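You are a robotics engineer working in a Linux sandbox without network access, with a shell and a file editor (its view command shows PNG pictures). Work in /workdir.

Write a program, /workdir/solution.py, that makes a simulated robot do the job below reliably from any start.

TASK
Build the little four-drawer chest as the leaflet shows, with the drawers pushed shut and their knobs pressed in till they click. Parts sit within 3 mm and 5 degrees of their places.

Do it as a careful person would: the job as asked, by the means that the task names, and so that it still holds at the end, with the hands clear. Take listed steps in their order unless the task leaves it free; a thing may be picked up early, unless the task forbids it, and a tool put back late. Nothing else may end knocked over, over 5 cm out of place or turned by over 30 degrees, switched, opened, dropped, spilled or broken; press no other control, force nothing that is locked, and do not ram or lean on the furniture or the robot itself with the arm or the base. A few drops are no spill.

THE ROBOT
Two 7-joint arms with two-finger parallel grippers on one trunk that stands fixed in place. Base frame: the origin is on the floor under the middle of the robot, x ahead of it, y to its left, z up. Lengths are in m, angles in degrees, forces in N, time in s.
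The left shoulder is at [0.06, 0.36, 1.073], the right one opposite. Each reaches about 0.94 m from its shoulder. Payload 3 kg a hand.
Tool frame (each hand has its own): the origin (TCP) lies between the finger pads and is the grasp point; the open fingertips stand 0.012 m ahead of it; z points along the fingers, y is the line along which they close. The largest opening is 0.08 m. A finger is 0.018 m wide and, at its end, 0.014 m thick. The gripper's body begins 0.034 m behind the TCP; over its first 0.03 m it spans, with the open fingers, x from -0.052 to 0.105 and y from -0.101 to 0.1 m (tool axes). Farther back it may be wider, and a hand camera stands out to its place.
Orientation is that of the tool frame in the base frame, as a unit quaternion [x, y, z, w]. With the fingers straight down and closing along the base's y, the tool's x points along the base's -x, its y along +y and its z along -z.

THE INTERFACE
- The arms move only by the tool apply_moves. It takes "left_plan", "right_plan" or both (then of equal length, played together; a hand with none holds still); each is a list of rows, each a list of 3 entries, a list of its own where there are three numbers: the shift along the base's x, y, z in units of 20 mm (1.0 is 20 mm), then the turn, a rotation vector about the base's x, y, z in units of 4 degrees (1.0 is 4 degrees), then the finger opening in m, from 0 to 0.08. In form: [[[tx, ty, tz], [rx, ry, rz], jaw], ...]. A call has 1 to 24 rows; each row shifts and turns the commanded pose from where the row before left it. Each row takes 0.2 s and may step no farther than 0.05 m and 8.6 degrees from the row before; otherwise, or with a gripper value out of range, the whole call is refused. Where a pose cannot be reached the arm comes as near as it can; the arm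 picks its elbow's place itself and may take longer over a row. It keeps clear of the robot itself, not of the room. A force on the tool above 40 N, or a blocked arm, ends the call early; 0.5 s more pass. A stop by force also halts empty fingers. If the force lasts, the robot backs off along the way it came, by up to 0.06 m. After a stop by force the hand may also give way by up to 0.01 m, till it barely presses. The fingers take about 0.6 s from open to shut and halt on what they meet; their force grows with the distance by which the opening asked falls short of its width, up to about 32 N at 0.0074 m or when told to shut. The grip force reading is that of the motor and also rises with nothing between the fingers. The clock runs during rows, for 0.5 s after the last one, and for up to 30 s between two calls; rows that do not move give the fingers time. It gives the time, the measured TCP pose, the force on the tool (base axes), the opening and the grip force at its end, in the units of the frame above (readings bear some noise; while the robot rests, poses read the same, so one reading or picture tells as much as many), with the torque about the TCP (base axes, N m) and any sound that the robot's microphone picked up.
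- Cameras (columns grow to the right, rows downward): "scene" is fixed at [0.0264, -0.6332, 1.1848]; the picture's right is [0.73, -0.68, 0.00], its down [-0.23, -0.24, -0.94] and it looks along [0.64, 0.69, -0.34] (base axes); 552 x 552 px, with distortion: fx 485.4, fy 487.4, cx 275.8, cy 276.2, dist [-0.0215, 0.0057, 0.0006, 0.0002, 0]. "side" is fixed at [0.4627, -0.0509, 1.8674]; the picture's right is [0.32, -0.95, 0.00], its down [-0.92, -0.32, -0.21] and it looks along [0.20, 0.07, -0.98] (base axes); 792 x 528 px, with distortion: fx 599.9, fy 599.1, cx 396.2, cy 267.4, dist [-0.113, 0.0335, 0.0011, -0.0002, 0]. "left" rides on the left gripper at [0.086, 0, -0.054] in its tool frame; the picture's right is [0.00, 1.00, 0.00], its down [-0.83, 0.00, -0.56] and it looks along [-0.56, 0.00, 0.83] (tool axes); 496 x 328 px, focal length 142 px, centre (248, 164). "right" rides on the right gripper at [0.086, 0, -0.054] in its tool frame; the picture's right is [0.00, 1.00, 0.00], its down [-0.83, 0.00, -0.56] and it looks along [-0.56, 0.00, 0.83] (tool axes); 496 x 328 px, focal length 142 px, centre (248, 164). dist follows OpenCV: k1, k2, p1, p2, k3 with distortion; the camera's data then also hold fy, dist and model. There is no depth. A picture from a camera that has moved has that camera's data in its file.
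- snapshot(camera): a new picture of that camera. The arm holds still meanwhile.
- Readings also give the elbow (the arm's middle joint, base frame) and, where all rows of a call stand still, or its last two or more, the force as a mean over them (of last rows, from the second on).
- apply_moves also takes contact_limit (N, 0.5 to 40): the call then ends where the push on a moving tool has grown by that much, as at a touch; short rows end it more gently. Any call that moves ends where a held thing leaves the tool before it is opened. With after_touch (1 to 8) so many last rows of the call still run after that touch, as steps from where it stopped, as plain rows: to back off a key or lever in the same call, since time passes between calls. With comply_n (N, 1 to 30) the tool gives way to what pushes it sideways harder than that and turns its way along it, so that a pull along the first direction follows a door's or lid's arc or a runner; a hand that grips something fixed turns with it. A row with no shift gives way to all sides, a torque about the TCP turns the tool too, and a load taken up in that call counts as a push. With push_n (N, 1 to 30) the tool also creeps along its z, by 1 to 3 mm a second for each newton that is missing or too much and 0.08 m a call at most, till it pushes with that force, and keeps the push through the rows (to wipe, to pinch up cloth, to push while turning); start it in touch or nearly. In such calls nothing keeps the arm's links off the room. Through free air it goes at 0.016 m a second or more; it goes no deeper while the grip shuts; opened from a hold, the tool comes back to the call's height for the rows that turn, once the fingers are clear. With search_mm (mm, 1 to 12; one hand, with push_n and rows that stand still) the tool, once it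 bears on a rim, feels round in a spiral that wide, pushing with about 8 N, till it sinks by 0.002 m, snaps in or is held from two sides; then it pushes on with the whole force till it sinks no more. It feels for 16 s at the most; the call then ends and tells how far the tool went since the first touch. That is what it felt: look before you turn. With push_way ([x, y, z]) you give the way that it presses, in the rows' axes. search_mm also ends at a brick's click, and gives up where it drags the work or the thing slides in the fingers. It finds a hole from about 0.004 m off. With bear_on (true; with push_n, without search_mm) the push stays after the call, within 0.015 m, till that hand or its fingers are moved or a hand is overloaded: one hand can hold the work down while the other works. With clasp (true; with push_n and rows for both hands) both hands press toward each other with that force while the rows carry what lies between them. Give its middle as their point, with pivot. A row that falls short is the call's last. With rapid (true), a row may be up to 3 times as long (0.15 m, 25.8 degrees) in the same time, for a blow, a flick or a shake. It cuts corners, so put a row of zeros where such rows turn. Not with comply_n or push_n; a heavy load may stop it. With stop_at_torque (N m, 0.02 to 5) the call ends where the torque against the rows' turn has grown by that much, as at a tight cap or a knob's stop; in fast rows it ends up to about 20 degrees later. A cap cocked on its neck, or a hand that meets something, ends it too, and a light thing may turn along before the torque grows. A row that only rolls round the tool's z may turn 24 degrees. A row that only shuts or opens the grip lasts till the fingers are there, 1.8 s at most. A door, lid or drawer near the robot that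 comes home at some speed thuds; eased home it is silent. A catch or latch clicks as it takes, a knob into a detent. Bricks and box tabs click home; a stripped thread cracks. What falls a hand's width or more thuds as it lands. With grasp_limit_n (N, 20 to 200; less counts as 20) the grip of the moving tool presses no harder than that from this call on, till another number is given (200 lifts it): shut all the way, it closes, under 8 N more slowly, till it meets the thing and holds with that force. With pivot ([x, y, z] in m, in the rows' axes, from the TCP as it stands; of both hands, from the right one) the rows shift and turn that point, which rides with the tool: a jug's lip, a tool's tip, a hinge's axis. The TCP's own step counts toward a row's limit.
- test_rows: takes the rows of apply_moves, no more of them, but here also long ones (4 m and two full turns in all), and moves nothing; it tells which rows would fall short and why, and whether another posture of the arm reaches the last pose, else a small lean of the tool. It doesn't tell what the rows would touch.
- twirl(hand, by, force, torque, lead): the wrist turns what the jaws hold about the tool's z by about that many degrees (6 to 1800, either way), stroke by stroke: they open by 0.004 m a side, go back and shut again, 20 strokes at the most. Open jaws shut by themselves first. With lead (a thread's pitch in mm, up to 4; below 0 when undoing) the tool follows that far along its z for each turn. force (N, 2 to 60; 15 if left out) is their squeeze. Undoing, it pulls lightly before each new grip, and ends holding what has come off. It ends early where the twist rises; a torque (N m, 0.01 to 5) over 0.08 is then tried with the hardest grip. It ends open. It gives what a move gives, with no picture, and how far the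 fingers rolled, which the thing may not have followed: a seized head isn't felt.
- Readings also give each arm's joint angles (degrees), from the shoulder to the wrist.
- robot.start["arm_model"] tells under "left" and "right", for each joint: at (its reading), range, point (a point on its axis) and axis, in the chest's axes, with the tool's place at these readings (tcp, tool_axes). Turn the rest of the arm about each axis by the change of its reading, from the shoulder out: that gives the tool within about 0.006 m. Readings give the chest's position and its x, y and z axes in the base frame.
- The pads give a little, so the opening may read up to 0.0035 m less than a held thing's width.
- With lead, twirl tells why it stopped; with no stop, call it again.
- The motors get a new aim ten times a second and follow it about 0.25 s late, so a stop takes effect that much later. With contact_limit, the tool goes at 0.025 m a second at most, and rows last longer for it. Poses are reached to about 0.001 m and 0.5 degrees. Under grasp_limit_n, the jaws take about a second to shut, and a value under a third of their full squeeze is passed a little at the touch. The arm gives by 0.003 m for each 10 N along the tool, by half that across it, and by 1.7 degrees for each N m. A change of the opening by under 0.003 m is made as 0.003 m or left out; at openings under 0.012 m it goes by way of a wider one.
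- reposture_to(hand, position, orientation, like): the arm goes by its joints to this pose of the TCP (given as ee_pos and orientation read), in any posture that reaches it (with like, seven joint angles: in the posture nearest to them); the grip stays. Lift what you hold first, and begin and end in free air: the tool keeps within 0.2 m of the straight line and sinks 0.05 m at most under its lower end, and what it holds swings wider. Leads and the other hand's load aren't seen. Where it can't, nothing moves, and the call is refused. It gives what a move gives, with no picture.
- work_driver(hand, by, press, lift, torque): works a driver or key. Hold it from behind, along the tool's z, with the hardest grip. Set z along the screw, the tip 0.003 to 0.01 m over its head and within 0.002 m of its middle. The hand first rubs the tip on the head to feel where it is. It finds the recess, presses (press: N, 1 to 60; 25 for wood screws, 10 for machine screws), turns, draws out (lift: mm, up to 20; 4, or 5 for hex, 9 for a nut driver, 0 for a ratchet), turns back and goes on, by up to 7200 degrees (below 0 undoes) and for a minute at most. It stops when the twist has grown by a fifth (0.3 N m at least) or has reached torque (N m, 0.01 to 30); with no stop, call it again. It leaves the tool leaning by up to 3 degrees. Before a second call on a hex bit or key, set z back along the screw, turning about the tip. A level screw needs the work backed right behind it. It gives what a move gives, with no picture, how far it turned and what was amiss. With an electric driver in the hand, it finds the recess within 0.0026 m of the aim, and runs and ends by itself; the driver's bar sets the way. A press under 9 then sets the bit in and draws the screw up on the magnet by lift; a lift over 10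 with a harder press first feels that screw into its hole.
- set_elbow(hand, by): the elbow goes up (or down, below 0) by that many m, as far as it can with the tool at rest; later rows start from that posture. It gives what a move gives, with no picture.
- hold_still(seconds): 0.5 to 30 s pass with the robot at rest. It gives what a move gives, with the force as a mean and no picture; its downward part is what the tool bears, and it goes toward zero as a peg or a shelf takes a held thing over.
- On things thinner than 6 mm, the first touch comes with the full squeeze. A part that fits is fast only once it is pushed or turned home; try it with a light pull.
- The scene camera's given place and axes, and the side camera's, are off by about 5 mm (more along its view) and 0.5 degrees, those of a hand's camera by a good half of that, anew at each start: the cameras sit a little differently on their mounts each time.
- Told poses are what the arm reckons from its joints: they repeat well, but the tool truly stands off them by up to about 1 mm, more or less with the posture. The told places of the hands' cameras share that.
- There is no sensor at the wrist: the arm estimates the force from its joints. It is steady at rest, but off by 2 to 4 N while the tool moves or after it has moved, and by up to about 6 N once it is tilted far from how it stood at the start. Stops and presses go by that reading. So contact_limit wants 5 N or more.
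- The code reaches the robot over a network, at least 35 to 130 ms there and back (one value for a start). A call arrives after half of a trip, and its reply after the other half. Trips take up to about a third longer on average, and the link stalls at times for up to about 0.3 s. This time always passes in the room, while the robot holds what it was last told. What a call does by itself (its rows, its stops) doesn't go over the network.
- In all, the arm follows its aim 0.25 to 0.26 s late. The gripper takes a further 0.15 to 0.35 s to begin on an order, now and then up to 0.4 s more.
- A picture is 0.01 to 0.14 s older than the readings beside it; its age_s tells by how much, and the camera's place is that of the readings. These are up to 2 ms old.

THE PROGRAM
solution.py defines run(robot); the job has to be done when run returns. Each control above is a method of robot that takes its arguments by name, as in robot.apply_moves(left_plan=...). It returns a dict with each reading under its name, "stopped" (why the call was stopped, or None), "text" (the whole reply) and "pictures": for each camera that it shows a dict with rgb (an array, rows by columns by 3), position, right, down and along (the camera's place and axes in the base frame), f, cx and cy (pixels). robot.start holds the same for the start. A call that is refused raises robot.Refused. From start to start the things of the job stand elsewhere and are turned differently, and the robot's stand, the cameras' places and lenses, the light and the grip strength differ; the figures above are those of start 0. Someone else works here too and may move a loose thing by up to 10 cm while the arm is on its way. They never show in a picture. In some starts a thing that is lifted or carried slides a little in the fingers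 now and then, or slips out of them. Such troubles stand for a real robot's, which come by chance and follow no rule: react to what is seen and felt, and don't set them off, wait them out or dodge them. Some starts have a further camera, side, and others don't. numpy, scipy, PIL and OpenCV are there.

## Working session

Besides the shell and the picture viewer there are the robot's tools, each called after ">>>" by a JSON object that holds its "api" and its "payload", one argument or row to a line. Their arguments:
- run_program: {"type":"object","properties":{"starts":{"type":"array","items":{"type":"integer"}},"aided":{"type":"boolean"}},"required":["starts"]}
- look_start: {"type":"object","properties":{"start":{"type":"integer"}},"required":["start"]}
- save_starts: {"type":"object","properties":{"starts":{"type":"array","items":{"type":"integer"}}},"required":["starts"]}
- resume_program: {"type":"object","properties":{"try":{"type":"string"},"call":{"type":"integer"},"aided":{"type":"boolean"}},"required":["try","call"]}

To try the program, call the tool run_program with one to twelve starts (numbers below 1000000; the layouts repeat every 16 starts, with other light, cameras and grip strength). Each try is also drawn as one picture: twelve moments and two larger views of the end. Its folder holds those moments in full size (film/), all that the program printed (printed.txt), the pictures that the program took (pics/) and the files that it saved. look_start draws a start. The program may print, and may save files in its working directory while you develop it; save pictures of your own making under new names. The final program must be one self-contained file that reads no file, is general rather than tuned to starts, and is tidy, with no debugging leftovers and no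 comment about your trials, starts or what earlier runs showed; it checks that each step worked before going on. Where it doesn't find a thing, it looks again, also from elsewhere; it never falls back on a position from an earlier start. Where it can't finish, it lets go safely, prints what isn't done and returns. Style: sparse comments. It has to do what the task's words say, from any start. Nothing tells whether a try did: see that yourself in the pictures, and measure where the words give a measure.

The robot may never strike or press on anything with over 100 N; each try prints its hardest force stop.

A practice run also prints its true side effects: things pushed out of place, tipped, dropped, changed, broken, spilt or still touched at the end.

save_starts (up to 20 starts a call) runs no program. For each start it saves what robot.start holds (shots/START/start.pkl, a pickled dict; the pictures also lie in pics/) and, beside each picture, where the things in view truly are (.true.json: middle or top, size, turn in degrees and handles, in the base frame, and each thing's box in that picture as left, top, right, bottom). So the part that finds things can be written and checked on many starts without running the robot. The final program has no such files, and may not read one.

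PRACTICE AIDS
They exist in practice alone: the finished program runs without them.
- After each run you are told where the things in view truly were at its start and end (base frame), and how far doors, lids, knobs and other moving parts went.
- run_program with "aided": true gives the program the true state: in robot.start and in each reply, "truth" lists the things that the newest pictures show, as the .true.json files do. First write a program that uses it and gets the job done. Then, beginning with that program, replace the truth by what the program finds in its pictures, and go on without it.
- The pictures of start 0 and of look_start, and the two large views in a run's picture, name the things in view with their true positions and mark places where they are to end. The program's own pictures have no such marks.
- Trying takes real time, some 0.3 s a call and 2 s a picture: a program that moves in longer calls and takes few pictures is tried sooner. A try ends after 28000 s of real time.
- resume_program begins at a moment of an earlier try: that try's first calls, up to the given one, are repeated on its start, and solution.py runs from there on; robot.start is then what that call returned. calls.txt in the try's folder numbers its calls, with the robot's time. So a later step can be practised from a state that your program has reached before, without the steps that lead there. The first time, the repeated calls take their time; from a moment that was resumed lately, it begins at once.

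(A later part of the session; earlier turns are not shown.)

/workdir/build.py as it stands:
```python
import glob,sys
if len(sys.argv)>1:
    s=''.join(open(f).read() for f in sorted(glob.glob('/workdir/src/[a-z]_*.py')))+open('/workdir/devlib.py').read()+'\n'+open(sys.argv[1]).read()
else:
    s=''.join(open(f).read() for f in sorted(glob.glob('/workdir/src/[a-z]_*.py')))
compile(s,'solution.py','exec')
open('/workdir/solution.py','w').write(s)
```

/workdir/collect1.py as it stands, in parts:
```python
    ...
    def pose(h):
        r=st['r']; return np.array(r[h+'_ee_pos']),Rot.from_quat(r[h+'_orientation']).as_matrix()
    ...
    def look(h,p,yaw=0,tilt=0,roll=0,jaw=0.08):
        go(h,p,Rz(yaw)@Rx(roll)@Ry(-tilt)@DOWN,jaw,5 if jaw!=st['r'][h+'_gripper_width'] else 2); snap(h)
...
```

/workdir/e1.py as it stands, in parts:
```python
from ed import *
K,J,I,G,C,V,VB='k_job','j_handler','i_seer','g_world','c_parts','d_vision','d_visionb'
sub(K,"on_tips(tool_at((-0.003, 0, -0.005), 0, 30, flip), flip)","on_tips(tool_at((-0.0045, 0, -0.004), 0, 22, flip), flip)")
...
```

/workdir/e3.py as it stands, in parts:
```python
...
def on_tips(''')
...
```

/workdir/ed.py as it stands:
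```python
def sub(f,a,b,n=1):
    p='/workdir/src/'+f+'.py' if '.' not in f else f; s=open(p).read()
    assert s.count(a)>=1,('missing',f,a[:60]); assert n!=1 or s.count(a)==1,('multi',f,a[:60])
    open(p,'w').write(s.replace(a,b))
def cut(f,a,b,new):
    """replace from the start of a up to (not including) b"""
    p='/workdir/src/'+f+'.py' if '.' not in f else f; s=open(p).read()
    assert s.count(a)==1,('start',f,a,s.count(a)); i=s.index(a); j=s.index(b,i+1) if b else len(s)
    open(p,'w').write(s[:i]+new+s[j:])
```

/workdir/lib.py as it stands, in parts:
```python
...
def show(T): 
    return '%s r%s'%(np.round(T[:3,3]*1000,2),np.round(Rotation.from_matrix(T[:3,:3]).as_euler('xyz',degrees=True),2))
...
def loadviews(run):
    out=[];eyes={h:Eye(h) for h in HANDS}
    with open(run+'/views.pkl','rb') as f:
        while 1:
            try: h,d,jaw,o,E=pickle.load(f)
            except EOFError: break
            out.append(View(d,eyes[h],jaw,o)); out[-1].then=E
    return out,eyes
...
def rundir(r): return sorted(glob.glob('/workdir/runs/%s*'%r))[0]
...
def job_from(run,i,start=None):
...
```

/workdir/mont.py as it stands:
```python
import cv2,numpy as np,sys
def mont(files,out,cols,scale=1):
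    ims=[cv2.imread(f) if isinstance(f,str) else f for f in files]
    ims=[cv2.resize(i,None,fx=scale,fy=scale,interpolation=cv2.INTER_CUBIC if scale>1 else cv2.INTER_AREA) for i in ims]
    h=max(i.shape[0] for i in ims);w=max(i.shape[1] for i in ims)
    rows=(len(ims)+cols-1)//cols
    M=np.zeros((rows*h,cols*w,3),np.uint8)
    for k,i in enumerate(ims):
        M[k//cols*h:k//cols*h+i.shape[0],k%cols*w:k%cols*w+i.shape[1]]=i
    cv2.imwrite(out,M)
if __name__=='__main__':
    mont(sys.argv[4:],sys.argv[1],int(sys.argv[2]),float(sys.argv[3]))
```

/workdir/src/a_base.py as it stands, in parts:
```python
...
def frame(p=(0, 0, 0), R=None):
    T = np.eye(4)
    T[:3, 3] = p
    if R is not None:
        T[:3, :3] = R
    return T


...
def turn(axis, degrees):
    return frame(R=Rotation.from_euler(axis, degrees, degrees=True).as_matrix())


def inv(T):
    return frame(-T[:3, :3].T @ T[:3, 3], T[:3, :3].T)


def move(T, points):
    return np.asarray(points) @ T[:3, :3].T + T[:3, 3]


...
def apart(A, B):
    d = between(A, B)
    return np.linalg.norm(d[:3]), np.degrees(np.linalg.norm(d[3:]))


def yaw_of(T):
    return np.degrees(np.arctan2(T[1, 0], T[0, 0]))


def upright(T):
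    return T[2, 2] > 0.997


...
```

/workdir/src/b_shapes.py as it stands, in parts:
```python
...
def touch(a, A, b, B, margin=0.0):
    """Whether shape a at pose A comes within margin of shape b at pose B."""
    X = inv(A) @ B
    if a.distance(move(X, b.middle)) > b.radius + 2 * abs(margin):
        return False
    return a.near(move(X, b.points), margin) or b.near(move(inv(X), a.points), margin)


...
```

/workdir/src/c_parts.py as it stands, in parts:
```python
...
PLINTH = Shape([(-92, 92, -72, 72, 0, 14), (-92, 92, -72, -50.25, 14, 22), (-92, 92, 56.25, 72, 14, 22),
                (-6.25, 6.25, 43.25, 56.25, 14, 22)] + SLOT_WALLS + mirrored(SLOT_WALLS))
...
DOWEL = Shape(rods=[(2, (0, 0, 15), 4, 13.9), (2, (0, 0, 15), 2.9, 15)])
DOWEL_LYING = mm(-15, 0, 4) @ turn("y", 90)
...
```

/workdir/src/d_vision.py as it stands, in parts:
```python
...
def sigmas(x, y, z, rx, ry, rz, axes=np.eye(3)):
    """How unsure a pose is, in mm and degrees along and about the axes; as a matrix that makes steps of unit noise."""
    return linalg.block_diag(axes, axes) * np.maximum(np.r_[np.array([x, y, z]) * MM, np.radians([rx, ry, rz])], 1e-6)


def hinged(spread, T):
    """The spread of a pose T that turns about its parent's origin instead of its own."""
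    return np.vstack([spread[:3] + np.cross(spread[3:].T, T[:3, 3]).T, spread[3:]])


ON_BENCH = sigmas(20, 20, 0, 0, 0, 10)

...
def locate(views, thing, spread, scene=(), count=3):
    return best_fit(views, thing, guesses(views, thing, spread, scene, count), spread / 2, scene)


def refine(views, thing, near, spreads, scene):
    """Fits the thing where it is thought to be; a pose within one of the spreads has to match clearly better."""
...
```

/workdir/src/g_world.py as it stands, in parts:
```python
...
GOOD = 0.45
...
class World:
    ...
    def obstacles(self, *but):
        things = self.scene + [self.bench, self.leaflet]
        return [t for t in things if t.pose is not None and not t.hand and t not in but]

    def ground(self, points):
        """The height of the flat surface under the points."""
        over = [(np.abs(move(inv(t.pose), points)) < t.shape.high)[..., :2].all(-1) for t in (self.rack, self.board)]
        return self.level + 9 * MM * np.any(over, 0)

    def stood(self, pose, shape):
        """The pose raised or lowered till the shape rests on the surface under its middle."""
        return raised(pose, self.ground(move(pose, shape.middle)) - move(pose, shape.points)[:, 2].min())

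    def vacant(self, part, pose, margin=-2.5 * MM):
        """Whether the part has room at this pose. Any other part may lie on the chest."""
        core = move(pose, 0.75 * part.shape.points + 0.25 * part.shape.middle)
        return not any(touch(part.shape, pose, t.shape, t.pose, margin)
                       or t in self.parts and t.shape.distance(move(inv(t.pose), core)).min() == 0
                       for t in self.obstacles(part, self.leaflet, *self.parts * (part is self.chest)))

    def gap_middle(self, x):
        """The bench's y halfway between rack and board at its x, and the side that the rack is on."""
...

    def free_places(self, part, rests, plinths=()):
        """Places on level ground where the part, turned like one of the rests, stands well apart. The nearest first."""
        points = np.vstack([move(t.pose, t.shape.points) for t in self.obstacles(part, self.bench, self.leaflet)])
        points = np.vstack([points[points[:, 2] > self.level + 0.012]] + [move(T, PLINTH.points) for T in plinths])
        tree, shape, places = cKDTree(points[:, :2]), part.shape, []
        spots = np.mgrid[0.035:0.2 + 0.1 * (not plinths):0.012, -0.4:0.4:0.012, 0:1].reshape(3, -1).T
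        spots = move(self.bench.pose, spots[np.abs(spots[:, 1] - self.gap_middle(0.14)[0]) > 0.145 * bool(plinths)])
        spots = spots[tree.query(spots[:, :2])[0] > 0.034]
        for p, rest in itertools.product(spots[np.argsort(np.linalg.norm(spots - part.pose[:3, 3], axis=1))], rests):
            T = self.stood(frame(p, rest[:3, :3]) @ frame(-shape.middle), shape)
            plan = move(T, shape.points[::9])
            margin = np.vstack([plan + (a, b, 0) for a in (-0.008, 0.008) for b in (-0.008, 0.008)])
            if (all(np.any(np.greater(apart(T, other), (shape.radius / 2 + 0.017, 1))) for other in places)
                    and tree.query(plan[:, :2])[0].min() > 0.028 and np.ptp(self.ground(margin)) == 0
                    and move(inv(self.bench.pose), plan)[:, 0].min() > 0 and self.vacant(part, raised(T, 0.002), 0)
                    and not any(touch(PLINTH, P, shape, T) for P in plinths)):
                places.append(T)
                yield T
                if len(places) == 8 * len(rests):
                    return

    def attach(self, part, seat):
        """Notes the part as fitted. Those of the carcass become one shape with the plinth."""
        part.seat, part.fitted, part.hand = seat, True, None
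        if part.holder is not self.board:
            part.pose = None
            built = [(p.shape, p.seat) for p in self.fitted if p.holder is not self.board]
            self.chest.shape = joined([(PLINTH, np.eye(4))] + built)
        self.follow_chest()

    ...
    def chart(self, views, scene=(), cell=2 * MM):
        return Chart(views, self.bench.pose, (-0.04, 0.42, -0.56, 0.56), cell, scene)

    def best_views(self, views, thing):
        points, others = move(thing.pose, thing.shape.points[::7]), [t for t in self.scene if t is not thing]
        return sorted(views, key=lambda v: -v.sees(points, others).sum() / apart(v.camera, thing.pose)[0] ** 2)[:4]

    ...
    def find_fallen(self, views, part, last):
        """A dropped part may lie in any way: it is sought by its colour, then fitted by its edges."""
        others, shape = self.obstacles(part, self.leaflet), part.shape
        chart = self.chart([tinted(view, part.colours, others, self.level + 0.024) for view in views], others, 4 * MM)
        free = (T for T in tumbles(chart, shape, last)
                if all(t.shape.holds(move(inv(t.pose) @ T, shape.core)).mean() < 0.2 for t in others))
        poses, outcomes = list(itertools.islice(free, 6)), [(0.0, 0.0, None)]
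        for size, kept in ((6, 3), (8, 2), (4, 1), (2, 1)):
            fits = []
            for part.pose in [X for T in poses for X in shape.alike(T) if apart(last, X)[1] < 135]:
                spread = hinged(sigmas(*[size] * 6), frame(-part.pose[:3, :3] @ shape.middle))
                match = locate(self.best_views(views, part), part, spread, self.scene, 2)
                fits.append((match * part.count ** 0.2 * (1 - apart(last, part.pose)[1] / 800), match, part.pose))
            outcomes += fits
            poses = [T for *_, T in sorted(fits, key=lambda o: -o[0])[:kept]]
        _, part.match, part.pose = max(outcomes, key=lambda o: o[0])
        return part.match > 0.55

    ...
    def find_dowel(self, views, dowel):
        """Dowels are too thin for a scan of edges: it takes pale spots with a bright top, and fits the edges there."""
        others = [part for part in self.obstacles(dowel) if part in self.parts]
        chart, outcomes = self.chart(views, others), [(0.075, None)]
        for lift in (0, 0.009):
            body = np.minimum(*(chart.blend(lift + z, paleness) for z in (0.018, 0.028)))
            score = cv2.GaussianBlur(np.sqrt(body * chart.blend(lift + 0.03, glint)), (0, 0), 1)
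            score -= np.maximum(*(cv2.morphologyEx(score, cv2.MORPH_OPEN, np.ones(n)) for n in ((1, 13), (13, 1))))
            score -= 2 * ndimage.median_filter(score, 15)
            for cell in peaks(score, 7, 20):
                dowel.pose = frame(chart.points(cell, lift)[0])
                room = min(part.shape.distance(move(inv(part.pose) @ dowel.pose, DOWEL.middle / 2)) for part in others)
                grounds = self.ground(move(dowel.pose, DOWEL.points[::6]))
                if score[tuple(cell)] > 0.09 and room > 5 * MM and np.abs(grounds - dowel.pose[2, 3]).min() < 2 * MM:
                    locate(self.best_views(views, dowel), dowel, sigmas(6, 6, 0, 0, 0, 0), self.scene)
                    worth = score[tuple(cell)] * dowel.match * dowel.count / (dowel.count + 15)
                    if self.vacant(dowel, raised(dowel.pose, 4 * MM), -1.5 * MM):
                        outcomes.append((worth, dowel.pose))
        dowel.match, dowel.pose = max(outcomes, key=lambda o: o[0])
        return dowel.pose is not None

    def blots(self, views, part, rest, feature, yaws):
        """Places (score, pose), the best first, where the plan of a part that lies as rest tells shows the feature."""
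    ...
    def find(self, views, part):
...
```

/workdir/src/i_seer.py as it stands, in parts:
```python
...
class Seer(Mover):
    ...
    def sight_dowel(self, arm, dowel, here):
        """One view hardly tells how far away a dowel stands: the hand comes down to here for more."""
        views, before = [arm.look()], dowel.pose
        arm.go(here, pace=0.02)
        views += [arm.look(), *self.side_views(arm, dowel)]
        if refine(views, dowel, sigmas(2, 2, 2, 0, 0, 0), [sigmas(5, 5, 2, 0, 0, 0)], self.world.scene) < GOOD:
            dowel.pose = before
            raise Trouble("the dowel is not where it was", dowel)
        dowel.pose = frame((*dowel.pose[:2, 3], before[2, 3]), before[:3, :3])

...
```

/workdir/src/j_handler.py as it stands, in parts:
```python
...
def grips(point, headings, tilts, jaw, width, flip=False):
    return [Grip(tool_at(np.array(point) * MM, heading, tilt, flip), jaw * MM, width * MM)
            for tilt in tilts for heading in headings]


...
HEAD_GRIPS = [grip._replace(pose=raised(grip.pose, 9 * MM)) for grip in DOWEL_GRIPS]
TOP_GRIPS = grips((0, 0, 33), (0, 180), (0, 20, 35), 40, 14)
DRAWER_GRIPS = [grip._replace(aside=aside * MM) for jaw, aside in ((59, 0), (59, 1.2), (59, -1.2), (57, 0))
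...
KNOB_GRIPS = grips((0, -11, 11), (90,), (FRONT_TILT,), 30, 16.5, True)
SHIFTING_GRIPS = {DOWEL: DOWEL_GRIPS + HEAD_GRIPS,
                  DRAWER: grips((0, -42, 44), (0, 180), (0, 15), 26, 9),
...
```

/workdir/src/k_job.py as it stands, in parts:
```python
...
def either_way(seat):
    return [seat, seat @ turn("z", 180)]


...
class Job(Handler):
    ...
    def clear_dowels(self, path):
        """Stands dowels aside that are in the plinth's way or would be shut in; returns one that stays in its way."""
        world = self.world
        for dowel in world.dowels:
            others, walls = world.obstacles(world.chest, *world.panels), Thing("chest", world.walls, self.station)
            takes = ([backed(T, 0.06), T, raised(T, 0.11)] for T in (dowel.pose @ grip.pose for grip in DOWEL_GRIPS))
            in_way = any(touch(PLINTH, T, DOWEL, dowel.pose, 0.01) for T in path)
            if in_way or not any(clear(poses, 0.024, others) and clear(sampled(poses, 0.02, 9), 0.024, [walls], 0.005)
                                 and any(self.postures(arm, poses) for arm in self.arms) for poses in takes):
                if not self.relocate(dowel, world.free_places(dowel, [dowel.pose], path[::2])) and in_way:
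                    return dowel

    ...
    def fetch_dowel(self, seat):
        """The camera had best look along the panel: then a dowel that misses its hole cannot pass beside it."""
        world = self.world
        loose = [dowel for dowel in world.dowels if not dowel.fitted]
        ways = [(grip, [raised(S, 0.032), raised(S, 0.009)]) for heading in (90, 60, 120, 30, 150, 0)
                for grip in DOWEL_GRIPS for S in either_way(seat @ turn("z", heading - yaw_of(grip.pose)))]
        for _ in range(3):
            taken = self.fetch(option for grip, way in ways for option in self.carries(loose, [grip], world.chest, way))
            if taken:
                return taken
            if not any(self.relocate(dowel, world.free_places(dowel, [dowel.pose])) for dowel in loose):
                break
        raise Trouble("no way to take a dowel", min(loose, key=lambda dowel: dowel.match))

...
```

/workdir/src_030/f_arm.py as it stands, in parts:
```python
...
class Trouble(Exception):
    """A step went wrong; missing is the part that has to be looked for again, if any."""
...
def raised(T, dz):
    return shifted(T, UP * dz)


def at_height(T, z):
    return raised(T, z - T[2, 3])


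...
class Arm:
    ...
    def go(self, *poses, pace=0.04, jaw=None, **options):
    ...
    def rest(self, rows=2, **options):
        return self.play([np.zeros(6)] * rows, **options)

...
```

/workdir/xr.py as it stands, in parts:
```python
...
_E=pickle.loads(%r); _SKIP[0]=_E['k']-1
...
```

```bash
cd /workdir && cp -r src src_079 && cat ed.py && grep -n "def tool_at" -A 6 src/a_base.py src/b_shapes.py; grep -n "free_places" src/*.py; cat > /tmp/e.py <<'EOF'
import sys; sys.path.insert(0,'/workdir')
from ed import *
sub('d_vision','''ON_BENCH = sigmas''','''def centred(spread, thing):
    """The spread of a thing that turns about its middle."""
    return hinged(spread, frame(-thing.pose[:3, :3] @ thing.shape.middle))


ON_BENCH = sigmas''')
sub('g_world','''                spread = hinged(sigmas(*[size] * 6), frame(-part.pose[:3, :3] @ shape.middle))
                match = locate(self.best_views(views, part), part, spread, self.scene, 2)
''','''                match = locate(self.best_views(views, part), part, centred(sigmas(*[size] * 6), part), self.scene, 2)
''')
sub('g_world','''        chart, outcomes = self.chart(views, others), [(0.075, None)]
''','''        chart, outcomes = self.chart(views, others), [(0.075, None)]
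        if dowel.pose is not None:  # it may have fallen over
            for score, dowel.pose in self.blots(views, dowel, DOWEL_LYING, paleness, np.arange(-90, 90, 7.5))[:6]:
                locate(self.best_views(views, dowel), dowel, centred(sigmas(3, 3, 0, 0, 0, 10), dowel), self.scene)
                outcomes.append((0.8 * score * dowel.match * dowel.count / (dowel.count + 15), dowel.pose))
''')
cut('g_world','    def free_places','    def attach','''    def free_places(self, dowel, plinths=()):
        """Places on level ground where the dowel is well apart from all else. The nearest first."""
        points = np.vstack([move(t.pose, t.shape.points) for t in self.obstacles(dowel, self.bench, self.leaflet)])
        points = np.vstack([points[points[:, 2] > self.level + 0.012]] + [move(T, PLINTH.points) for T in plinths])
        tree, room, places = cKDTree(points[:, :2]), 0.008 if upright(dowel.pose) else 0.026, []
        spots = np.mgrid[0.035:0.2 + 0.1 * (not plinths):0.012, -0.4:0.4:0.012, 0:1].reshape(3, -1).T
        spots = move(self.bench.pose, spots[np.abs(spots[:, 1] - self.gap_middle(0.14)[0]) > 0.145 * bool(plinths)])
        spots = spots[tree.query(spots[:, :2])[0] > 0.034]
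        for p in spots[np.argsort(np.linalg.norm(spots - dowel.pose[:3, 3], axis=1))]:
            T = self.stood(frame(p, dowel.pose[:3, :3]) @ frame(-DOWEL.middle), DOWEL)
            plan = move(T, DOWEL.points[::9])
            margin = np.vstack([plan + (a, b, 0) for a in (-room, room) for b in (-room, room)])
            if (all(apart(T, other)[0] > 0.025 for other in places)
                    and tree.query(plan[:, :2])[0].min() > 0.028 and np.ptp(self.ground(margin)) == 0
                    and move(inv(self.bench.pose), plan)[:, 0].min() > 0 and self.vacant(dowel, raised(T, 0.002), 0)
                    and not any(touch(PLINTH, P, DOWEL, T) for P in plinths)):
                places.append(T)
                yield T
                if len(places) == 8:
                    return

''')
sub('k_job','world.free_places(dowel, [dowel.pose], path[::2])','world.free_places(dowel, path[::2])')
sub('k_job','world.free_places(dowel, [dowel.pose])','world.free_places(dowel)')
sub('k_job','''        ways = [(grip, [raised(S, 0.032), raised(S, 0.009)]) for heading in (90, 60, 120, 30, 150, 0)
                for grip in DOWEL_GRIPS for S in either_way(seat @ turn("z", heading - yaw_of(grip.pose)))]
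''','''        ways = [(grip, [raised(S, 0.032), raised(S, 0.009)]) for kind in (DOWEL_GRIPS, LYING_GRIPS)
                for heading in (90, 60, 120, 30, 150, 0) for grip in kind
                for S in either_way(seat @ turn("z", heading - yaw_of(grip.pose)))]
''')
sub('j_handler','''TOP_GRIPS =''','''# A lying dowel is taken by one half, which a level hand can set into the hole, or from end to end to move it aside.
LYING_GRIPS = [grip._replace(pose=inv(DOWEL_LYING) @ on_tips(grip.pose))
               for grip in grips((11, 0, 1.3), (180,), (15, 0, 28), 24, 7, True)
               + [grip for y in (0, 6, -6) for grip in grips((0, y, 1.3), (90, -90), (0,), 44, 30)]]
TOP_GRIPS =''')
sub('j_handler','DOWEL: DOWEL_GRIPS + HEAD_GRIPS,','DOWEL: DOWEL_GRIPS + HEAD_GRIPS + LYING_GRIPS,')
sub('i_seer','''        if refine(views, dowel, sigmas(2, 2, 2, 0, 0, 0), [sigmas(5, 5, 2, 0, 0, 0)], self.world.scene) < GOOD:
''','''        near, wide = (centred(sigmas(size, size, 2, 0, 0, 0 if upright(before) else 6), dowel) for size in (2, 5))
        if refine(views, dowel, near, [wide], self.world.scene) < GOOD:
''')
sub('i_seer','dowel.pose = frame((*dowel.pose[:2, 3], before[2, 3]), before[:3, :3])','dowel.pose = at_height(dowel.pose, before[2, 3])')
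EOF
sed -n 1,40p x0.py; grep -n "radius" src/b_shapes.py
```

```text
def sub(f,a,b,n=1):
    p='/workdir/src/'+f+'.py' if '.' not in f else f; s=open(p).read()
    assert s.count(a)>=1,('missing',f,a[:60]); assert n!=1 or s.count(a)==1,('multi',f,a[:60])
    open(p,'w').write(s.replace(a,b))
def cut(f,a,b,new):
    """replace from the start of a up to (not including) b"""
    p='/workdir/src/'+f+'.py' if '.' not in f else f; s=open(p).read()
    assert s.count(a)==1,('start',f,a,s.count(a)); i=s.index(a); j=s.index(b,i+1) if b else len(s)
    open(p,'w').write(s[:i]+new+s[j:])
src/g_world.py:80:    def free_places(self, part, rests, plinths=()):
src/k_job.py:101:                if not self.relocate(dowel, world.free_places(dowel, [dowel.pose], path[::2])) and in_way:
src/k_job.py:204:            if not any(self.relocate(dowel, world.free_places(dowel, [dowel.pose])) for dowel in loose):
import time, traceback
def note(x):
    with open('trace.txt','a') as f: f.write('# %s\n'%x)
_attempt=Job.attempt; _K=[0]; _SKIP=[0]
def _att(self,step,*a):
    _K[0]+=1
    if _K[0]<=_SKIP[0]: return
    note('# '+step.__name__)
    W=self.world
    if self.station is not None:
        e=dict(k=_K[0],name=step.__name__,t=self.arms[0].state['time_s'],bench=W.bench.pose,leaflet=(W.leaflet.shape.boxes,W.leaflet.pose),rack=W.rack.pose,board=W.board.pose,
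           parts=[(p.pose,p.hand,p.fitted,p.seat) for p in W.parts],more=[(p.origin,p.colours,p.match,p.count) for p in W.parts],station=self.station,steadying=self.steadying and self.steadying.hand,eyes=[a.eye.pose for a in self.arms],jaws=[a.jaw for a in self.arms],aims=[a.aim for a in self.arms])
        with open('checks.pkl','ab') as f: pickle.dump(e,f)
    _attempt(self,step,*a)
    print('%s%.0f'%(step.__name__[4:7],self.arms[0].state['time_s']),end=' ')
Job.attempt=_att
_T=Trouble.__init__
def _t(self,m,*a):
    _T(self,m,*a); note('TROUBLE '+m); job=_JOB[0]; W=job.world
    e=dict(msg=m,state={k:v for k,v in job.arms[0].state.items() if k!='pictures'},bench=W.bench.pose,leaflet=(W.leaflet.shape.boxes,W.leaflet.pose),rack=W.rack.pose,board=W.board.pose,
           parts=[(p.pose,p.hand,p.fitted,p.seat) for p in W.parts],station=job.station,steadying=job.steadying and job.steadying.hand,eyes=[a.eye.pose for a in job.arms],jaws=[a.jaw for a in job.arms],nviews=_N[0])
    with open('troubles.pkl','ab') as f: pickle.dump(e,f)
_JOB=[None]; _J=Job.__init__
def _j(self,r): _J(self,r); _JOB[0]=self
Job.__init__=_j
Trouble.__init__=_t
def _event(job,kind,view,thing,before):
    W=job.world
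    e=dict(kind=kind,n=view.n,i=W.parts.index(thing),before=before,after=thing.pose,match=thing.match,eye=view.eye.pose,rack=W.rack.pose,board=W.board.pose,
           parts=[(p.pose,p.hand,p.fitted,p.seat) for p in W.parts],truth=view.truth,t=job.arms[0].state['time_s'])
    with open('events.pkl','ab') as f: pickle.dump(e,f)
def _err(view,thing):
    if not view.truth: return ''
    c=move(view.placed(thing),(PLINTH if thing.name=='plinth' else thing.shape).middle)
    d=min((np.array(t['centre'])-c for t in view.truth if 'centre' in t and (thing.name.split()[0] in t['name'])),key=np.linalg.norm,default=np.ones(3))
    return ' TRUE%s'%np.round(d*1e3,1)
_sight=Seer.sight
def _s(self,view,thing,*a,**k):
    b=thing.pose
    try: d=_sight(self,view,thing,*a,**k)
5:    """Boxes (x0, x1, y0, y1, z0, z1), rods and hole rims (axis, centre, radius[, half length]), bare lines. In mm."""
12:        for axis, centre, radius, half in self.rods:
15:                lines.append(self._ring(axis, centre + end * half, radius, end, 1))
16:        for axis, centre, radius in holes:
19:            lines.append(self._ring(axis, centre, radius * MM, out, 0))
27:        self.middle, self.radius = (self.low + self.high) / 2, np.linalg.norm(self.high - self.low) / 2
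30:    def _ring(axis, centre, radius, end, bulge):
34:        return centre + radius * radial, np.cos(a) * v - np.sin(a) * u, end + bulge * radial
81:        for i, (axis, centre, radius, half) in enumerate(self.rods):
84:            lean = min(radius / np.linalg.norm(across), 1.0)
88:                parts.append((centre + radius * out + along, np.tile(t, (len(along), 1)),
94:        for axis, centre, radius, half in self.rods:
98:            root = np.sqrt(np.maximum(b * b - a * (o[side] @ o[side] - radius ** 2), 0))
114:    if a.distance(move(X, b.middle)) > b.radius + 2 * abs(margin):
```

```bash
cd /workdir && python3 /tmp/e.py && cat > h7.py <<'EOF'
# test only: each dowel is dropped once, so that it falls over
_fd=Job.fetch_dowel; _DROPPED=[]; _RNG=np.random.default_rng(int(_E['t']*10))
def _fd2(self,seat):
    arm,way=_fd(self,seat); p=arm.held
    print('GRIP',arm.hand,'tilt',np.round(np.degrees(np.arccos(-(way[0]@arm.grip_used.pose)[2,2]))),'w',round(arm.width*1e3,1))
    if any(seat is s for s in _DROPPED): return arm,way
    _DROPPED.append(seat)
    arm.go(raised(arm.aim,0.04),raised(arm.aim,0.05)@turn('xy'[_RNG.integers(2)],_RNG.choice([-14,14])))
    arm.held=None; p.pose,p.hand=arm.pose@p.pose,None; arm.grip(0.024); arm.rest(8)
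    v=arm.look(); t=[t for t in v.truth or [] if 'dowel' in t['name']]
    print('DROP',[(x['centre'],x.get('tilt')) for x in t])
    raise Trouble('dropped the '+p.name,p)
Job.fetch_dowel=_fd2
EOF
export OMP_NUM_THREADS=1; python3 build.py && python3 mock.py 0 2>&1 | tail -5; ls runs | tail -30; python3 xr.py 075_92
```

```text
== 0 station(135 21 0) 0.2s stroke(39) L:left L:righ L:midd L:back L:dowe L:dowe L:top hold(0 42 t0) R:draw R:draw R:draw R:draw down hold(0 42 t0) R:draw R:knob R:knob R:knob R:knob down hold(0 42 t0) R:knob | sim 679 real 15
062_start89
063_start83
063_start84
063_start85
063_start87
064_start87
065_start87
066_start87
067_start90
067_start91
067_start92
068_start92
069_start92
070_start92
071_start92
072_start90
073_start91
074_start91
075_start101
075_start93
075_start94
075_start95
075_start96
075_start97
075_start98
075_start99
076_start95
077_start96
078_start96
079_start96Traceback (most recent call last):
  File "/workdir/xr.py", line 3, in <module>
    d=sorted(glob.glob('/workdir/runs/%s*'%sys.argv[1]))[0]; E=[]
      ~~~~~~~~~~~~~~~~~~~~~~~~~~~~~~~~~~~~~~~~~~~~~~~~~~^^^
IndexError: list index out of range
```

```bash
cd /workdir && python3 xr.py 075_start95 && python3 xr.py 075_start95 8 h7.py 9
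```

```text
3:bring_plinth@72 4:fit_panel@152 5:fit_panel@177 6:fit_panel@202 7:fit_back@227 8:fit_dowel@261 9:fit_dowel@297 10:fit_top@331 11:fit_drawer@357 12:shut@392 13:fit_drawer@399 14:shut@423 15:fit_drawer@430 16:shut@454 17:fit_drawer@462 18:shut@539 19:fit_knob@546 20:fit_knob@568 21:fit_knob@591 22:fit_knob@657
075_start95 call 261 fit_dowel
```

>>> {"api": "resume_program", "payload": {
  "try": "075_start95",
  "call": 261,
  "aided": true
}}

```text
start 95: the simulator could not run this start; take another
```

```bash
cd /workdir; ls runs | tail -3; ls runs/080* 2>/dev/null; cat runs/080*/printed.txt 2>/dev/null | tail; python3 xr.py 075_start96 && python3 xr.py 075_start96 8 h7.py 9; df -h /workdir | tail -1; free -g | head -2
```

```text
078_start96
079_start96
080_start95
checks.pkl
events.pkl
pics
printed.txt
solution.py
trace.txt
troubles.pkl
views.pkl
GRIP right tilt 0.0 w 7.9
DROP [([0.727, -0.194, 0.753], 90), ([0.628, -0.245, 0.755], 0)]
trouble: dropped the dowel
3:bring_plinth@73 4:fit_panel@92 5:fit_panel@123 6:fit_panel@161 7:fit_back@186 8:fit_dowel@220 9:fit_dowel@261 10:fit_top@375 11:fit_drawer@408 12:shut@443 13:fit_drawer@450 14:shut@522 15:fit_drawer@530 16:shut@556 17:fit_drawer@563 18:shut@590 19:fit_knob@597 20:fit_knob@622 21:fit_knob@648 22:fit_knob@674
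075_start96 call 220 fit_dowel
/dev/vda        252G  2.8G   79G   4% /
               total        used        free      shared  buff/cache   available
Mem:               3           0           3           0           0           3
```

```bash
cd /workdir && ls -la --time-style=full-iso runs/080*/ ; ls -la --time-style=full-iso runs/080*/pics | tail -8; tail -25 runs/080*/trace.txt | cut -c1-200; uptime
```

```text
total 8516
drwxr-xr-x   4 agent agent    4096 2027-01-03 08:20:42.616311513 +0000 .
drwxr-xr-x 164 agent agent    4096 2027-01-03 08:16:14.772298709 +0000 ..
drwxr-xr-x   2 agent agent    4096 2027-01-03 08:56:42.460414767 +0000 .link
-rw-r--r--   1 agent agent  504429 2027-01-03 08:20:17.959342491 +0000 checks.pkl
-rw-r--r--   1 agent agent    5928 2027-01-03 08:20:32.312798300 +0000 events.pkl
drwxr-xr-x   2 agent agent    4096 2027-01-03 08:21:04.929794193 +0000 pics
-rw-r--r--   1 agent agent     118 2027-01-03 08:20:42.621473591 +0000 printed.txt
-rw-r--r--   1 agent agent 1808290 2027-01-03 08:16:14.779528246 +0000 solution.py
-rw-r--r--   1 agent agent    3656 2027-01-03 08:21:04.512312560 +0000 trace.txt
-rw-r--r--   1 agent agent   10626 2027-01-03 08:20:42.621473591 +0000 troubles.pkl
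-rw-r--r--   1 agent agent 6356385 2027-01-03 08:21:04.952312581 +0000 views.pkl
-rw-r--r-- 1 agent agent    194 1970-01-01 00:00:00.000000000 +0000 341_right.json
-rw-r--r-- 1 agent agent 247824 1970-01-01 00:00:00.000000000 +0000 341_right.png
-rw-r--r-- 1 agent agent    199 1970-01-01 00:00:00.000000000 +0000 346_right.json
-rw-r--r-- 1 agent agent 251864 1970-01-01 00:00:00.000000000 +0000 346_right.png
-rw-r--r-- 1 agent agent    201 1970-01-01 00:00:00.000000000 +0000 351_right.json
-rw-r--r-- 1 agent agent 244402 1970-01-01 00:00:00.000000000 +0000 351_right.png
-rw-r--r-- 1 agent agent    200 1970-01-01 00:00:00.000000000 +0000 357_right.json
-rw-r--r-- 1 agent agent 236454 1970-01-01 00:00:00.000000000 +0000 357_right.png
# # fit_dowel
328.4 l apply n24  [ 409.   198.7 1090.7] r[-179.5   -0.   155.9] F[ 1.1 -1.1  0.2] w0.0220  @e[-4, 35, 139] q[9, -31, 14, 145, 9, 65, -7] M[0.34, 0.25, 0.13]
330.2 l apply n6  [ 409.9  359.3 1090.8] r[-179.7    0.   179.7] F[-0.4  0.1  1.4] w0.0220  @e[-6, 34, 138] q[-6, -37, 5, 150, 4, 67, -4] M[0.05, 0.0, 0.06]
335.6 r apply n21  [ 725.  -207.8  821.7] r[ 179.9    0.  -180. ] F[ 1.4 -0.6 -0.9] w0.0240  @e[32, -29, 125] q[15, 42, -2, 95, 2, 43, 12] M[-0.04, 0.14, 0.11]
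336.6 r apply n1  [ 725.5 -207.7  802.6] r[ 179.9   -0.1 -180. ] F[-0.4 -0.7 -0.8] w0.0240  @e[33, -29, 124] q[15, 44, -2, 95, 2, 42, 12] M[0.08, 0.06, 0.07]
340.0 r apply n13  [ 725.7 -207.8  801.8] r[-180.     0.2  100. ] F[-1.2  0.1 -1. ] w0.0240  @e[32, -25, 124] q[28, 46, -17, 94, 18, 43, 83] M[-0.08, -0.11, 0.04]
343.3 r apply n13  [ 725.1 -208.   802.7] r[-179.8    0.1 -180. ] F[-0.8 -0.5 -1.5] w0.0240  @e[33, -29, 124] q[16, 44, -3, 95, 3, 41, 11] M[-0.04, -0.04, 0.09]
# sight v4 dowel m0.90 [ 726.3 -206.2  750. ] r[-0. -0. -0.] TRUE[-0.3 -0.8 -1. ]
344.1 r apply n1  [ 726.4 -206.5  796.3] r[-179.8    0.1  179.9] F[-0.7  0.3  1.4] w0.0240  @e[33, -29, 124] q[16, 45, -3, 94, 3, 41, 12] M[-0.04, 0.01, 0.1]
345.6 r apply n5 {'contact_limit': 6} [ 726.5 -206.4  772.3] r[-179.8    0.1  179.9] F[-0.5 -2.   0.8] w0.0240  @e[34, -29, 123] q[16, 48, -3, 93, 3, 39, 12] M[0.2, 0.0, -0.02]
346.8 r apply n1  [ 726.5 -206.4  772.2] r[-179.8    0.1  179.9] F[ 1.  -1.2  0. ] w0.0079  @e[34, -29, 123] q[16, 48, -3, 93, 3, 39, 12] M[0.01, 0.11, -0.01]
347.8 r apply n2  [ 726.6 -206.4  772.4] r[-179.8    0.1  179.9] F[ 1.  -1.2 -0.1] w0.0079  @e[34, -29, 123] q[16, 48, -3, 93, 3, 39, 12] M[0.02, 0.1, 0.0]
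349.4 r apply n5  [ 726.4 -206.5  784. ] r[-179.8    0.1  179.9] F[-0.7 -0.4 -0.7] w0.0079  @e[34, -29, 123] q[16, 46, -3, 94, 3, 40, 12] M[0.06, -0.05, -0.08]
351.9 r apply n10  [ 726.7 -206.4  834. ] r[-166.     0.1  179.9] F[-0.4 -0.9  1.2] w0.0079  @e[32, -26, 125] q[25, 43, -11, 91, -8, 50, 22] M[0.09, 0.01, 0.08]
353.1 r apply n1  [ 726.7 -206.4  834. ] r[-166.     0.1  179.9] F[-0.4 -0.8  1.2] w0.0240  @e[32, -26, 125] q[25, 43, -11, 91, -8, 50, 22] M[0.08, 0.0, 0.06]
355.3 r apply n8  [ 726.7 -206.4  834. ] r[-166.     0.1  179.9] F[-0.3 -0.8  1.2] w0.0240  @e[32, -26, 125] q[25, 43, -11, 91, -8, 50, 22] M[0.1, 0.02, 0.07]
# TROUBLE dropped the dowel
359.4 r apply n16  [ 727.  -207.7  901.5] r[-179.8   10.   119.8] F[-0.2 -1.3  0.9] w0.0801  @e[28, -25, 129] q[32, 35, -20, 97, 2, 47, 74] M[0.12, -0.03, -0.01]
362.9 r apply n13  [ 726.3 -208.6  901.6] r[-179.8    9.9  179.7] F[-0.6  0.5 -0.6] w0.0801  @e[28, -30, 130] q[17, 31, -4, 104, 0, 36, 14] M[-0.06, -0.2, -0.05]
366.5 r apply n13  [ 726.6 -208.8  901.3] r[ 180.     9.8 -119.9] F[-0.9 -0.9  0.2] w0.0801  @e[30, -34, 130] q[-1, 32, 14, 102, 0, 40, -50] M[0.17, -0.12, 0.15]
371.5 r apply n8  [ 725.5 -192.5  900.9] r[-180.     9.9 -100.3] F[0.6 1.2 1.5] w0.0801  @e[30, -34, 129] q[-2, 34, 17, 98, 0, 45, -68] M[-0.14, 0.06, 0.08]
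374.6 r apply n11  [ 725.7 -191.7  901. ] r[-180.    10.3 -155.3] F[-0.3 -0.6  0.8] w0.0801  @e[29, -31, 130] q[12, 31, 2, 104, 1, 35, -12] M[0.06, 0.01, 0.11]
377.7 r apply n11  [ 725.5 -192.   901.3] r[-179.9    9.8  154.9] F[ 0.6  0.3 -1. ] w0.0801  @e[28, -27, 130] q[26, 32, -13, 102, 0, 39, 41] M[-0.1, 0.03, 0.02]
381.1 r apply n12  [ 724.4 -192.2  901.3] r[-179.9   10.    99.8] F[-1.9 -1.2 -0.1] w0.0801  @e[28, -24, 128] q[36, 38, -24, 93, 6, 53, 93] M[0.1, -0.14, 0.02]
381.8 r apply n1  [ 726.2 -191.6  900.4] r[-179.9   10.    99.9] F[-1.2 -1.   0.3] w0.0801  @e[28, -24, 127] q[36, 38, -24, 93, 6, 53, 93] M[-0.03, -0.08, 0.01]
 08:58:12 up  1:05,  0 users,  load average: 0.24, 0.76, 0.86
```

```bash
cd /workdir && grep -n "^def " lib.py; grep -n "def job_from" -A 22 lib.py; grep -n "def loadviews" -A 10 lib.py; dmesg 2>/dev/null | tail -5; ls -la runs/080*/.link; ps aux --sort=-%mem | head -5; cat /sys/fs/cgroup/memory.events 2>/dev/null
```

```text
4:def overlay(v,things,scale=3,crop=None,scene=(),dots=True):
18:def truth_things(truth):
25:def show(T): 
27:def loadlog(f):
32:def loadfit(run):
39:def fuse(pairs,ax,val,ur,vr,res=0.1,grid=5,dmax=0.2,scene=(),gamma=0.7):
58:def loadpic(f,eye,jaw=0.08):
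61:def loadviews(run):
69:def loadall(f):
75:def rundir(r): return sorted(glob.glob('/workdir/runs/%s*'%r))[0]
76:def setworld(W,e):
84:def job_from(run,i,start=None):
84:def job_from(run,i,start=None):
85-    import mock
86-    e=loadall(rundir(run)+'/troubles.pkl')[i]; n=int(rundir(run).split('start')[-1])%16
87-    f=mock.Fake(n); f.start.update({k:v for k,v in e['state'].items() if k!='pictures'}); 
88-    for h in HANDS: f.q[h]=np.radians(f.start[h+'_joint angles']); f.T[h]=frame(f.start[h+'_ee_pos'],Rotation.from_quat(f.start[h+'_orientation']).as_matrix())
89-    chest=frame(f.start['chest position'],np.array(f.start['chest axes']).T); f.ch={h:Chain(f.start['arm_model'][h],chest) for h in HANDS}
90-    j=Job(f); setworld(j.world,e); j.station=e['station']
91-    for a,jaw,E in zip(j.arms,e['jaws'],e['eyes']):
92-        a.jaw=jaw; a.eye.pose=E; a.held=next((p for p in j.world.parts if p.hand==a.hand),None)
93-        if e['steadying']==a.hand: j.steadying=a
94-    return j
61:def loadviews(run):
62-    out=[];eyes={h:Eye(h) for h in HANDS}
63-    with open(run+'/views.pkl','rb') as f:
64-        while 1:
65-            try: h,d,jaw,o,E=pickle.load(f)
66-            except EOFError: break
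67-            out.append(View(d,eyes[h],jaw,o)); out[-1].then=E
68-    return out,eyes
69-def loadall(f):
70-    out=[]
71-    with open(f,'rb') as fh:
total 528
drwxr-xr-x 2 agent agent 4096 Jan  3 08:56 .
drwxr-xr-x 4 agent agent 4096 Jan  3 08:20 ..
-rw-r--r-- 1 agent agent 5524 Jan  1  1970 answer0
-rw-r--r-- 1 agent agent 2410 Jan  1  1970 answer1
-rw-r--r-- 1 agent agent 2412 Jan  1  1970 answer10
-rw-r--r-- 1 agent agent 4027 Jan  1  1970 answer11
-rw-r--r-- 1 agent agent 2412 Jan  1  1970 answer12
-rw-r--r-- 1 agent agent 2419 Jan  1  1970 answer13
-rw-r--r-- 1 agent agent 4015 Jan  1  1970 answer14
-rw-r--r-- 1 agent agent 2412 Jan  1  1970 answer15
-rw-r--r-- 1 agent agent 4003 Jan  1  1970 answer16
-rw-r--r-- 1 agent agent 4019 Jan  1  1970 answer17
-rw-r--r-- 1 agent agent 4007 Jan  1  1970 answer18
-rw-r--r-- 1 agent agent 4167 Jan  1  1970 answer19
-rw-r--r-- 1 agent agent 2412 Jan  1  1970 answer2
-rw-r--r-- 1 agent agent 4163 Jan  1  1970 answer20
-rw-r--r-- 1 agent agent 4017 Jan  1  1970 answer21
-rw-r--r-- 1 agent agent 4025 Jan  1  1970 answer22
-rw-r--r-- 1 agent agent 4170 Jan  1  1970 answer23
-rw-r--r-- 1 agent agent 4170 Jan  1  1970 answer24
-rw-r--r-- 1 agent agent 2411 Jan  1  1970 answer25
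-rw-r--r-- 1 agent agent 2418 Jan  1  1970 answer26
-rw-r--r-- 1 agent agent 2418 Jan  1  1970 answer27
-rw-r--r-- 1 agent agent 2418 Jan  1  1970 answer28
-rw-r--r-- 1 agent agent 4016 Jan  1  1970 answer29
-rw-r--r-- 1 agent agent 2419 Jan  1  1970 answer3
-rw-r--r-- 1 agent agent 2411 Jan  1  1970 answer30
-rw-r--r-- 1 agent agent 2418 Jan  1  1970 answer31
-rw-r--r-- 1 agent agent 2418 Jan  1  1970 answer32
-rw-r--r-- 1 agent agent 2418 Jan  1  1970 answer33
-rw-r--r-- 1 agent agent 4022 Jan  1  1970 answer34
-rw-r--r-- 1 agent agent 2411 Jan  1  1970 answer35
-rw-r--r-- 1 agent agent 2418 Jan  1  1970 answer36
-rw-r--r-- 1 agent agent 2418 Jan  1  1970 answer37
-rw-r--r-- 1 agent agent 2418 Jan  1  1970 answer38
-rw-r--r-- 1 agent agent 4018 Jan  1  1970 answer39
-rw-r--r-- 1 agent agent 4051 Jan  1  1970 answer4
-rw-r--r-- 1 agent agent 2411 Jan  1  1970 answer40
-rw-r--r-- 1 agent agent 2418 Jan  1  1970 answer41
-rw-r--r-- 1 agent agent 2418 Jan  1  1970 answer42
-rw-r--r-- 1 agent agent 2418 Jan  1  1970 answer43
-rw-r--r-- 1 agent agent 4018 Jan  1  1970 answer44
-rw-r--r-- 1 agent agent 2411 Jan  1  1970 answer45
-rw-r--r-- 1 agent agent 2418 Jan  1  1970 answer46
-rw-r--r-- 1 agent agent 2418 Jan  1  1970 answer47
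-rw-r--r-- 1 agent agent 2418 Jan  1  1970 answer48
-rw-r--r-- 1 agent agent 4024 Jan  1  1970 answer49
-rw-r--r-- 1 agent agent 4011 Jan  1  1970 answer5
-rw-r--r-- 1 agent agent 2411 Jan  1  1970 answer50
-rw-r--r-- 1 agent agent 2418 Jan  1  1970 answer51
-rw-r--r-- 1 agent agent 2418 Jan  1  1970 answer52
-rw-r--r-- 1 agent agent 2418 Jan  1  1970 answer53
-rw-r--r-- 1 agent agent 4012 Jan  1  1970 answer54
-rw-r--r-- 1 agent agent 2411 Jan  1  1970 answer55
-rw-r--r-- 1 agent agent 2418 Jan  1  1970 answer56
-rw-r--r-- 1 agent agent 2418 Jan  1  1970 answer57
-rw-r--r-- 1 agent agent 2418 Jan  1  1970 answer58
-rw-r--r-- 1 agent agent 4022 Jan  1  1970 answer59
-rw-r--r-- 1 agent agent 2419 Jan  1  1970 answer6
-rw-r--r-- 1 agent agent 4038 Jan  1  1970 answer60
-rw-r--r-- 1 agent agent 2411 Jan  1  1970 answer61
-rw-r--r-- 1 agent agent 2419 Jan  1  1970 answer7
-rw-r--r-- 1 agent agent 2419 Jan  1  1970 answer8
-rw-r--r-- 1 agent agent 4005 Jan  1  1970 answer9
-rw-r--r-- 1 agent agent   63 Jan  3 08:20 call1
-rw-r--r-- 1 agent agent   64 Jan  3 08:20 call10
-rw-r--r-- 1 agent agent  214 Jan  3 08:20 call11
-rw-r--r-- 1 agent agent   64 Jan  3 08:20 call12
-rw-r--r-- 1 agent agent  259 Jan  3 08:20 call13
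-rw-r--r-- 1 agent agent 1271 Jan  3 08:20 call14
-rw-r--r-- 1 agent agent   64 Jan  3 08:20 call15
-rw-r--r-- 1 agent agent 1258 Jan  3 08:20 call16
-rw-r--r-- 1 agent agent  212 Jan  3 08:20 call17
-rw-r--r-- 1 agent agent  579 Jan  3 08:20 call18
-rw-r--r-- 1 agent agent  105 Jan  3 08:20 call19
-rw-r--r-- 1 agent agent   64 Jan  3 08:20 call2
-rw-r--r-- 1 agent agent  146 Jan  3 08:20 call20
-rw-r--r-- 1 agent agent  331 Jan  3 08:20 call21
-rw-r--r-- 1 agent agent  812 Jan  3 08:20 call22
-rw-r--r-- 1 agent agent  107 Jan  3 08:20 call23
-rw-r--r-- 1 agent agent  408 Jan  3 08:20 call24
-rw-r--r-- 1 agent agent   64 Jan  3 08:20 call25
-rw-r--r-- 1 agent agent 1189 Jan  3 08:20 call26
-rw-r--r-- 1 agent agent 1189 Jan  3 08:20 call27
-rw-r--r-- 1 agent agent 1189 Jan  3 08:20 call28
-rw-r--r-- 1 agent agent 2011 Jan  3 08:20 call29
-rw-r--r-- 1 agent agent 2326 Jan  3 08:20 call3
-rw-r--r-- 1 agent agent   64 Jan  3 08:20 call30
-rw-r--r-- 1 agent agent  493 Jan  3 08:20 call31
-rw-r--r-- 1 agent agent  493 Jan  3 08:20 call32
-rw-r--r-- 1 agent agent  493 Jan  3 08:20 call33
-rw-r--r-- 1 agent agent 1601 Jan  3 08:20 call34
-rw-r--r-- 1 agent agent   64 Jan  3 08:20 call35
-rw-r--r-- 1 agent agent  491 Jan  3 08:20 call36
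-rw-r--r-- 1 agent agent  491 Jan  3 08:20 call37
-rw-r--r-- 1 agent agent  491 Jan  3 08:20 call38
-rw-r--r-- 1 agent agent 1613 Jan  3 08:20 call39
-rw-r--r-- 1 agent agent 2461 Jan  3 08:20 call4
-rw-r--r-- 1 agent agent   64 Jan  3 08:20 call40
-rw-r--r-- 1 agent agent  614 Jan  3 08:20 call41
-rw-r--r-- 1 agent agent  614 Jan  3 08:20 call42
-rw-r--r-- 1 agent agent  614 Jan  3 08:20 call43
-rw-r--r-- 1 agent agent  942 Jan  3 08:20 call44
-rw-r--r-- 1 agent agent   64 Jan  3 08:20 call45
-rw-r--r-- 1 agent agent  415 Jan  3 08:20 call46
-rw-r--r-- 1 agent agent  415 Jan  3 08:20 call47
-rw-r--r-- 1 agent agent  415 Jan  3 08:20 call48
-rw-r--r-- 1 agent agent 1391 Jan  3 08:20 call49
-rw-r--r-- 1 agent agent  732 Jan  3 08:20 call5
-rw-r--r-- 1 agent agent   64 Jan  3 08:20 call50
-rw-r--r-- 1 agent agent  498 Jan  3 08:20 call51
-rw-r--r-- 1 agent agent  498 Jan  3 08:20 call52
-rw-r--r-- 1 agent agent  498 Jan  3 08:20 call53
-rw-r--r-- 1 agent agent 1414 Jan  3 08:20 call54
-rw-r--r-- 1 agent agent   64 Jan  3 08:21 call55
-rw-r--r-- 1 agent agent  490 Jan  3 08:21 call56
-rw-r--r-- 1 agent agent  490 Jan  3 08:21 call57
-rw-r--r-- 1 agent agent  490 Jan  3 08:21 call58
-rw-r--r-- 1 agent agent 1468 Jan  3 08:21 call59
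-rw-r--r-- 1 agent agent 2208 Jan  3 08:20 call6
-rw-r--r-- 1 agent agent  204 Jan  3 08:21 call60
-rw-r--r-- 1 agent agent   64 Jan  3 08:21 call61
-rw-r--r-- 1 agent agent 2732 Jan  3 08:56 call62
-rw-r--r-- 1 agent agent 1979 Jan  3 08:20 call7
-rw-r--r-- 1 agent agent 2254 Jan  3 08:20 call8
-rw-r--r-- 1 agent agent 1957 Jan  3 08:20 call9
-rw-r--r-- 1 agent agent    5 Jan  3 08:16 pid
-rw-r--r-- 1 agent agent    0 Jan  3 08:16 up
USER       PID %CPU %MEM    VSZ   RSS TTY      STAT START   TIME COMMAND
root         1  0.3  0.3  64836 12828 ?        S<Ll 07:52   0:13 /process_api --firecracker-init --addr 0.0.0.0:2024 --max-ws-buffer-size 32768 --block-local-connections --log-vsock-port 5002 --control-vsock-port 5001 --listen-vsock-port 2024 --tcp-readiness-only --auth-required
agent     3577  0.0  0.1   5772  4704 ?        Ss   08:14   0:00 bash /dev/fd/3
agent     3983  0.0  0.1   7112  4236 ?        R    08:58   0:00 ps aux --sort=-%mem
```

```bash
cd /workdir && export OMP_NUM_THREADS=1 && python3 build.py && cat > n1.py <<'EOF'
from lib import *
import faulthandler,time,resource
faulthandler.dump_traceback_later(45,exit=True)
j=job_from('080',0); W=j.world
V,eyes=loadviews(rundir('080'))
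for v in V: v.eye.pose=v.then
print(len(V)); d=min(W.dowels,key=lambda d:-d.pose[2,3]); last=d.pose
for vs in (V[-7:-4],V[-7:]):
    t=time.time(); d.pose=last; print(W.find(vs,d),show(d.pose@frame(DOWEL.middle)),d.match,time.time()-t,resource.getrusage(0).ru_maxrss/1e3,flush=True)
EOF
(ulimit -v 2500000; timeout 60 python3 n1.py 2>&1 | tail -20)
```

```text
13
Traceback (most recent call last):
  File "/workdir/n1.py", line 9, in <module>
    t=time.time(); d.pose=last; print(W.find(vs,d),show(d.pose@frame(DOWEL.middle)),d.match,time.time()-t,resource.getrusage(0).ru_maxrss/1e3,flush=True)
                                                        ~~~~~~^~~~~~~~~~~~~~~~~~~~
ValueError: matmul: Input operand 0 does not have enough dimensions (has 0, gufunc core with signature (n?,k),(k,m?)->(n?,m?) requires 1)
```

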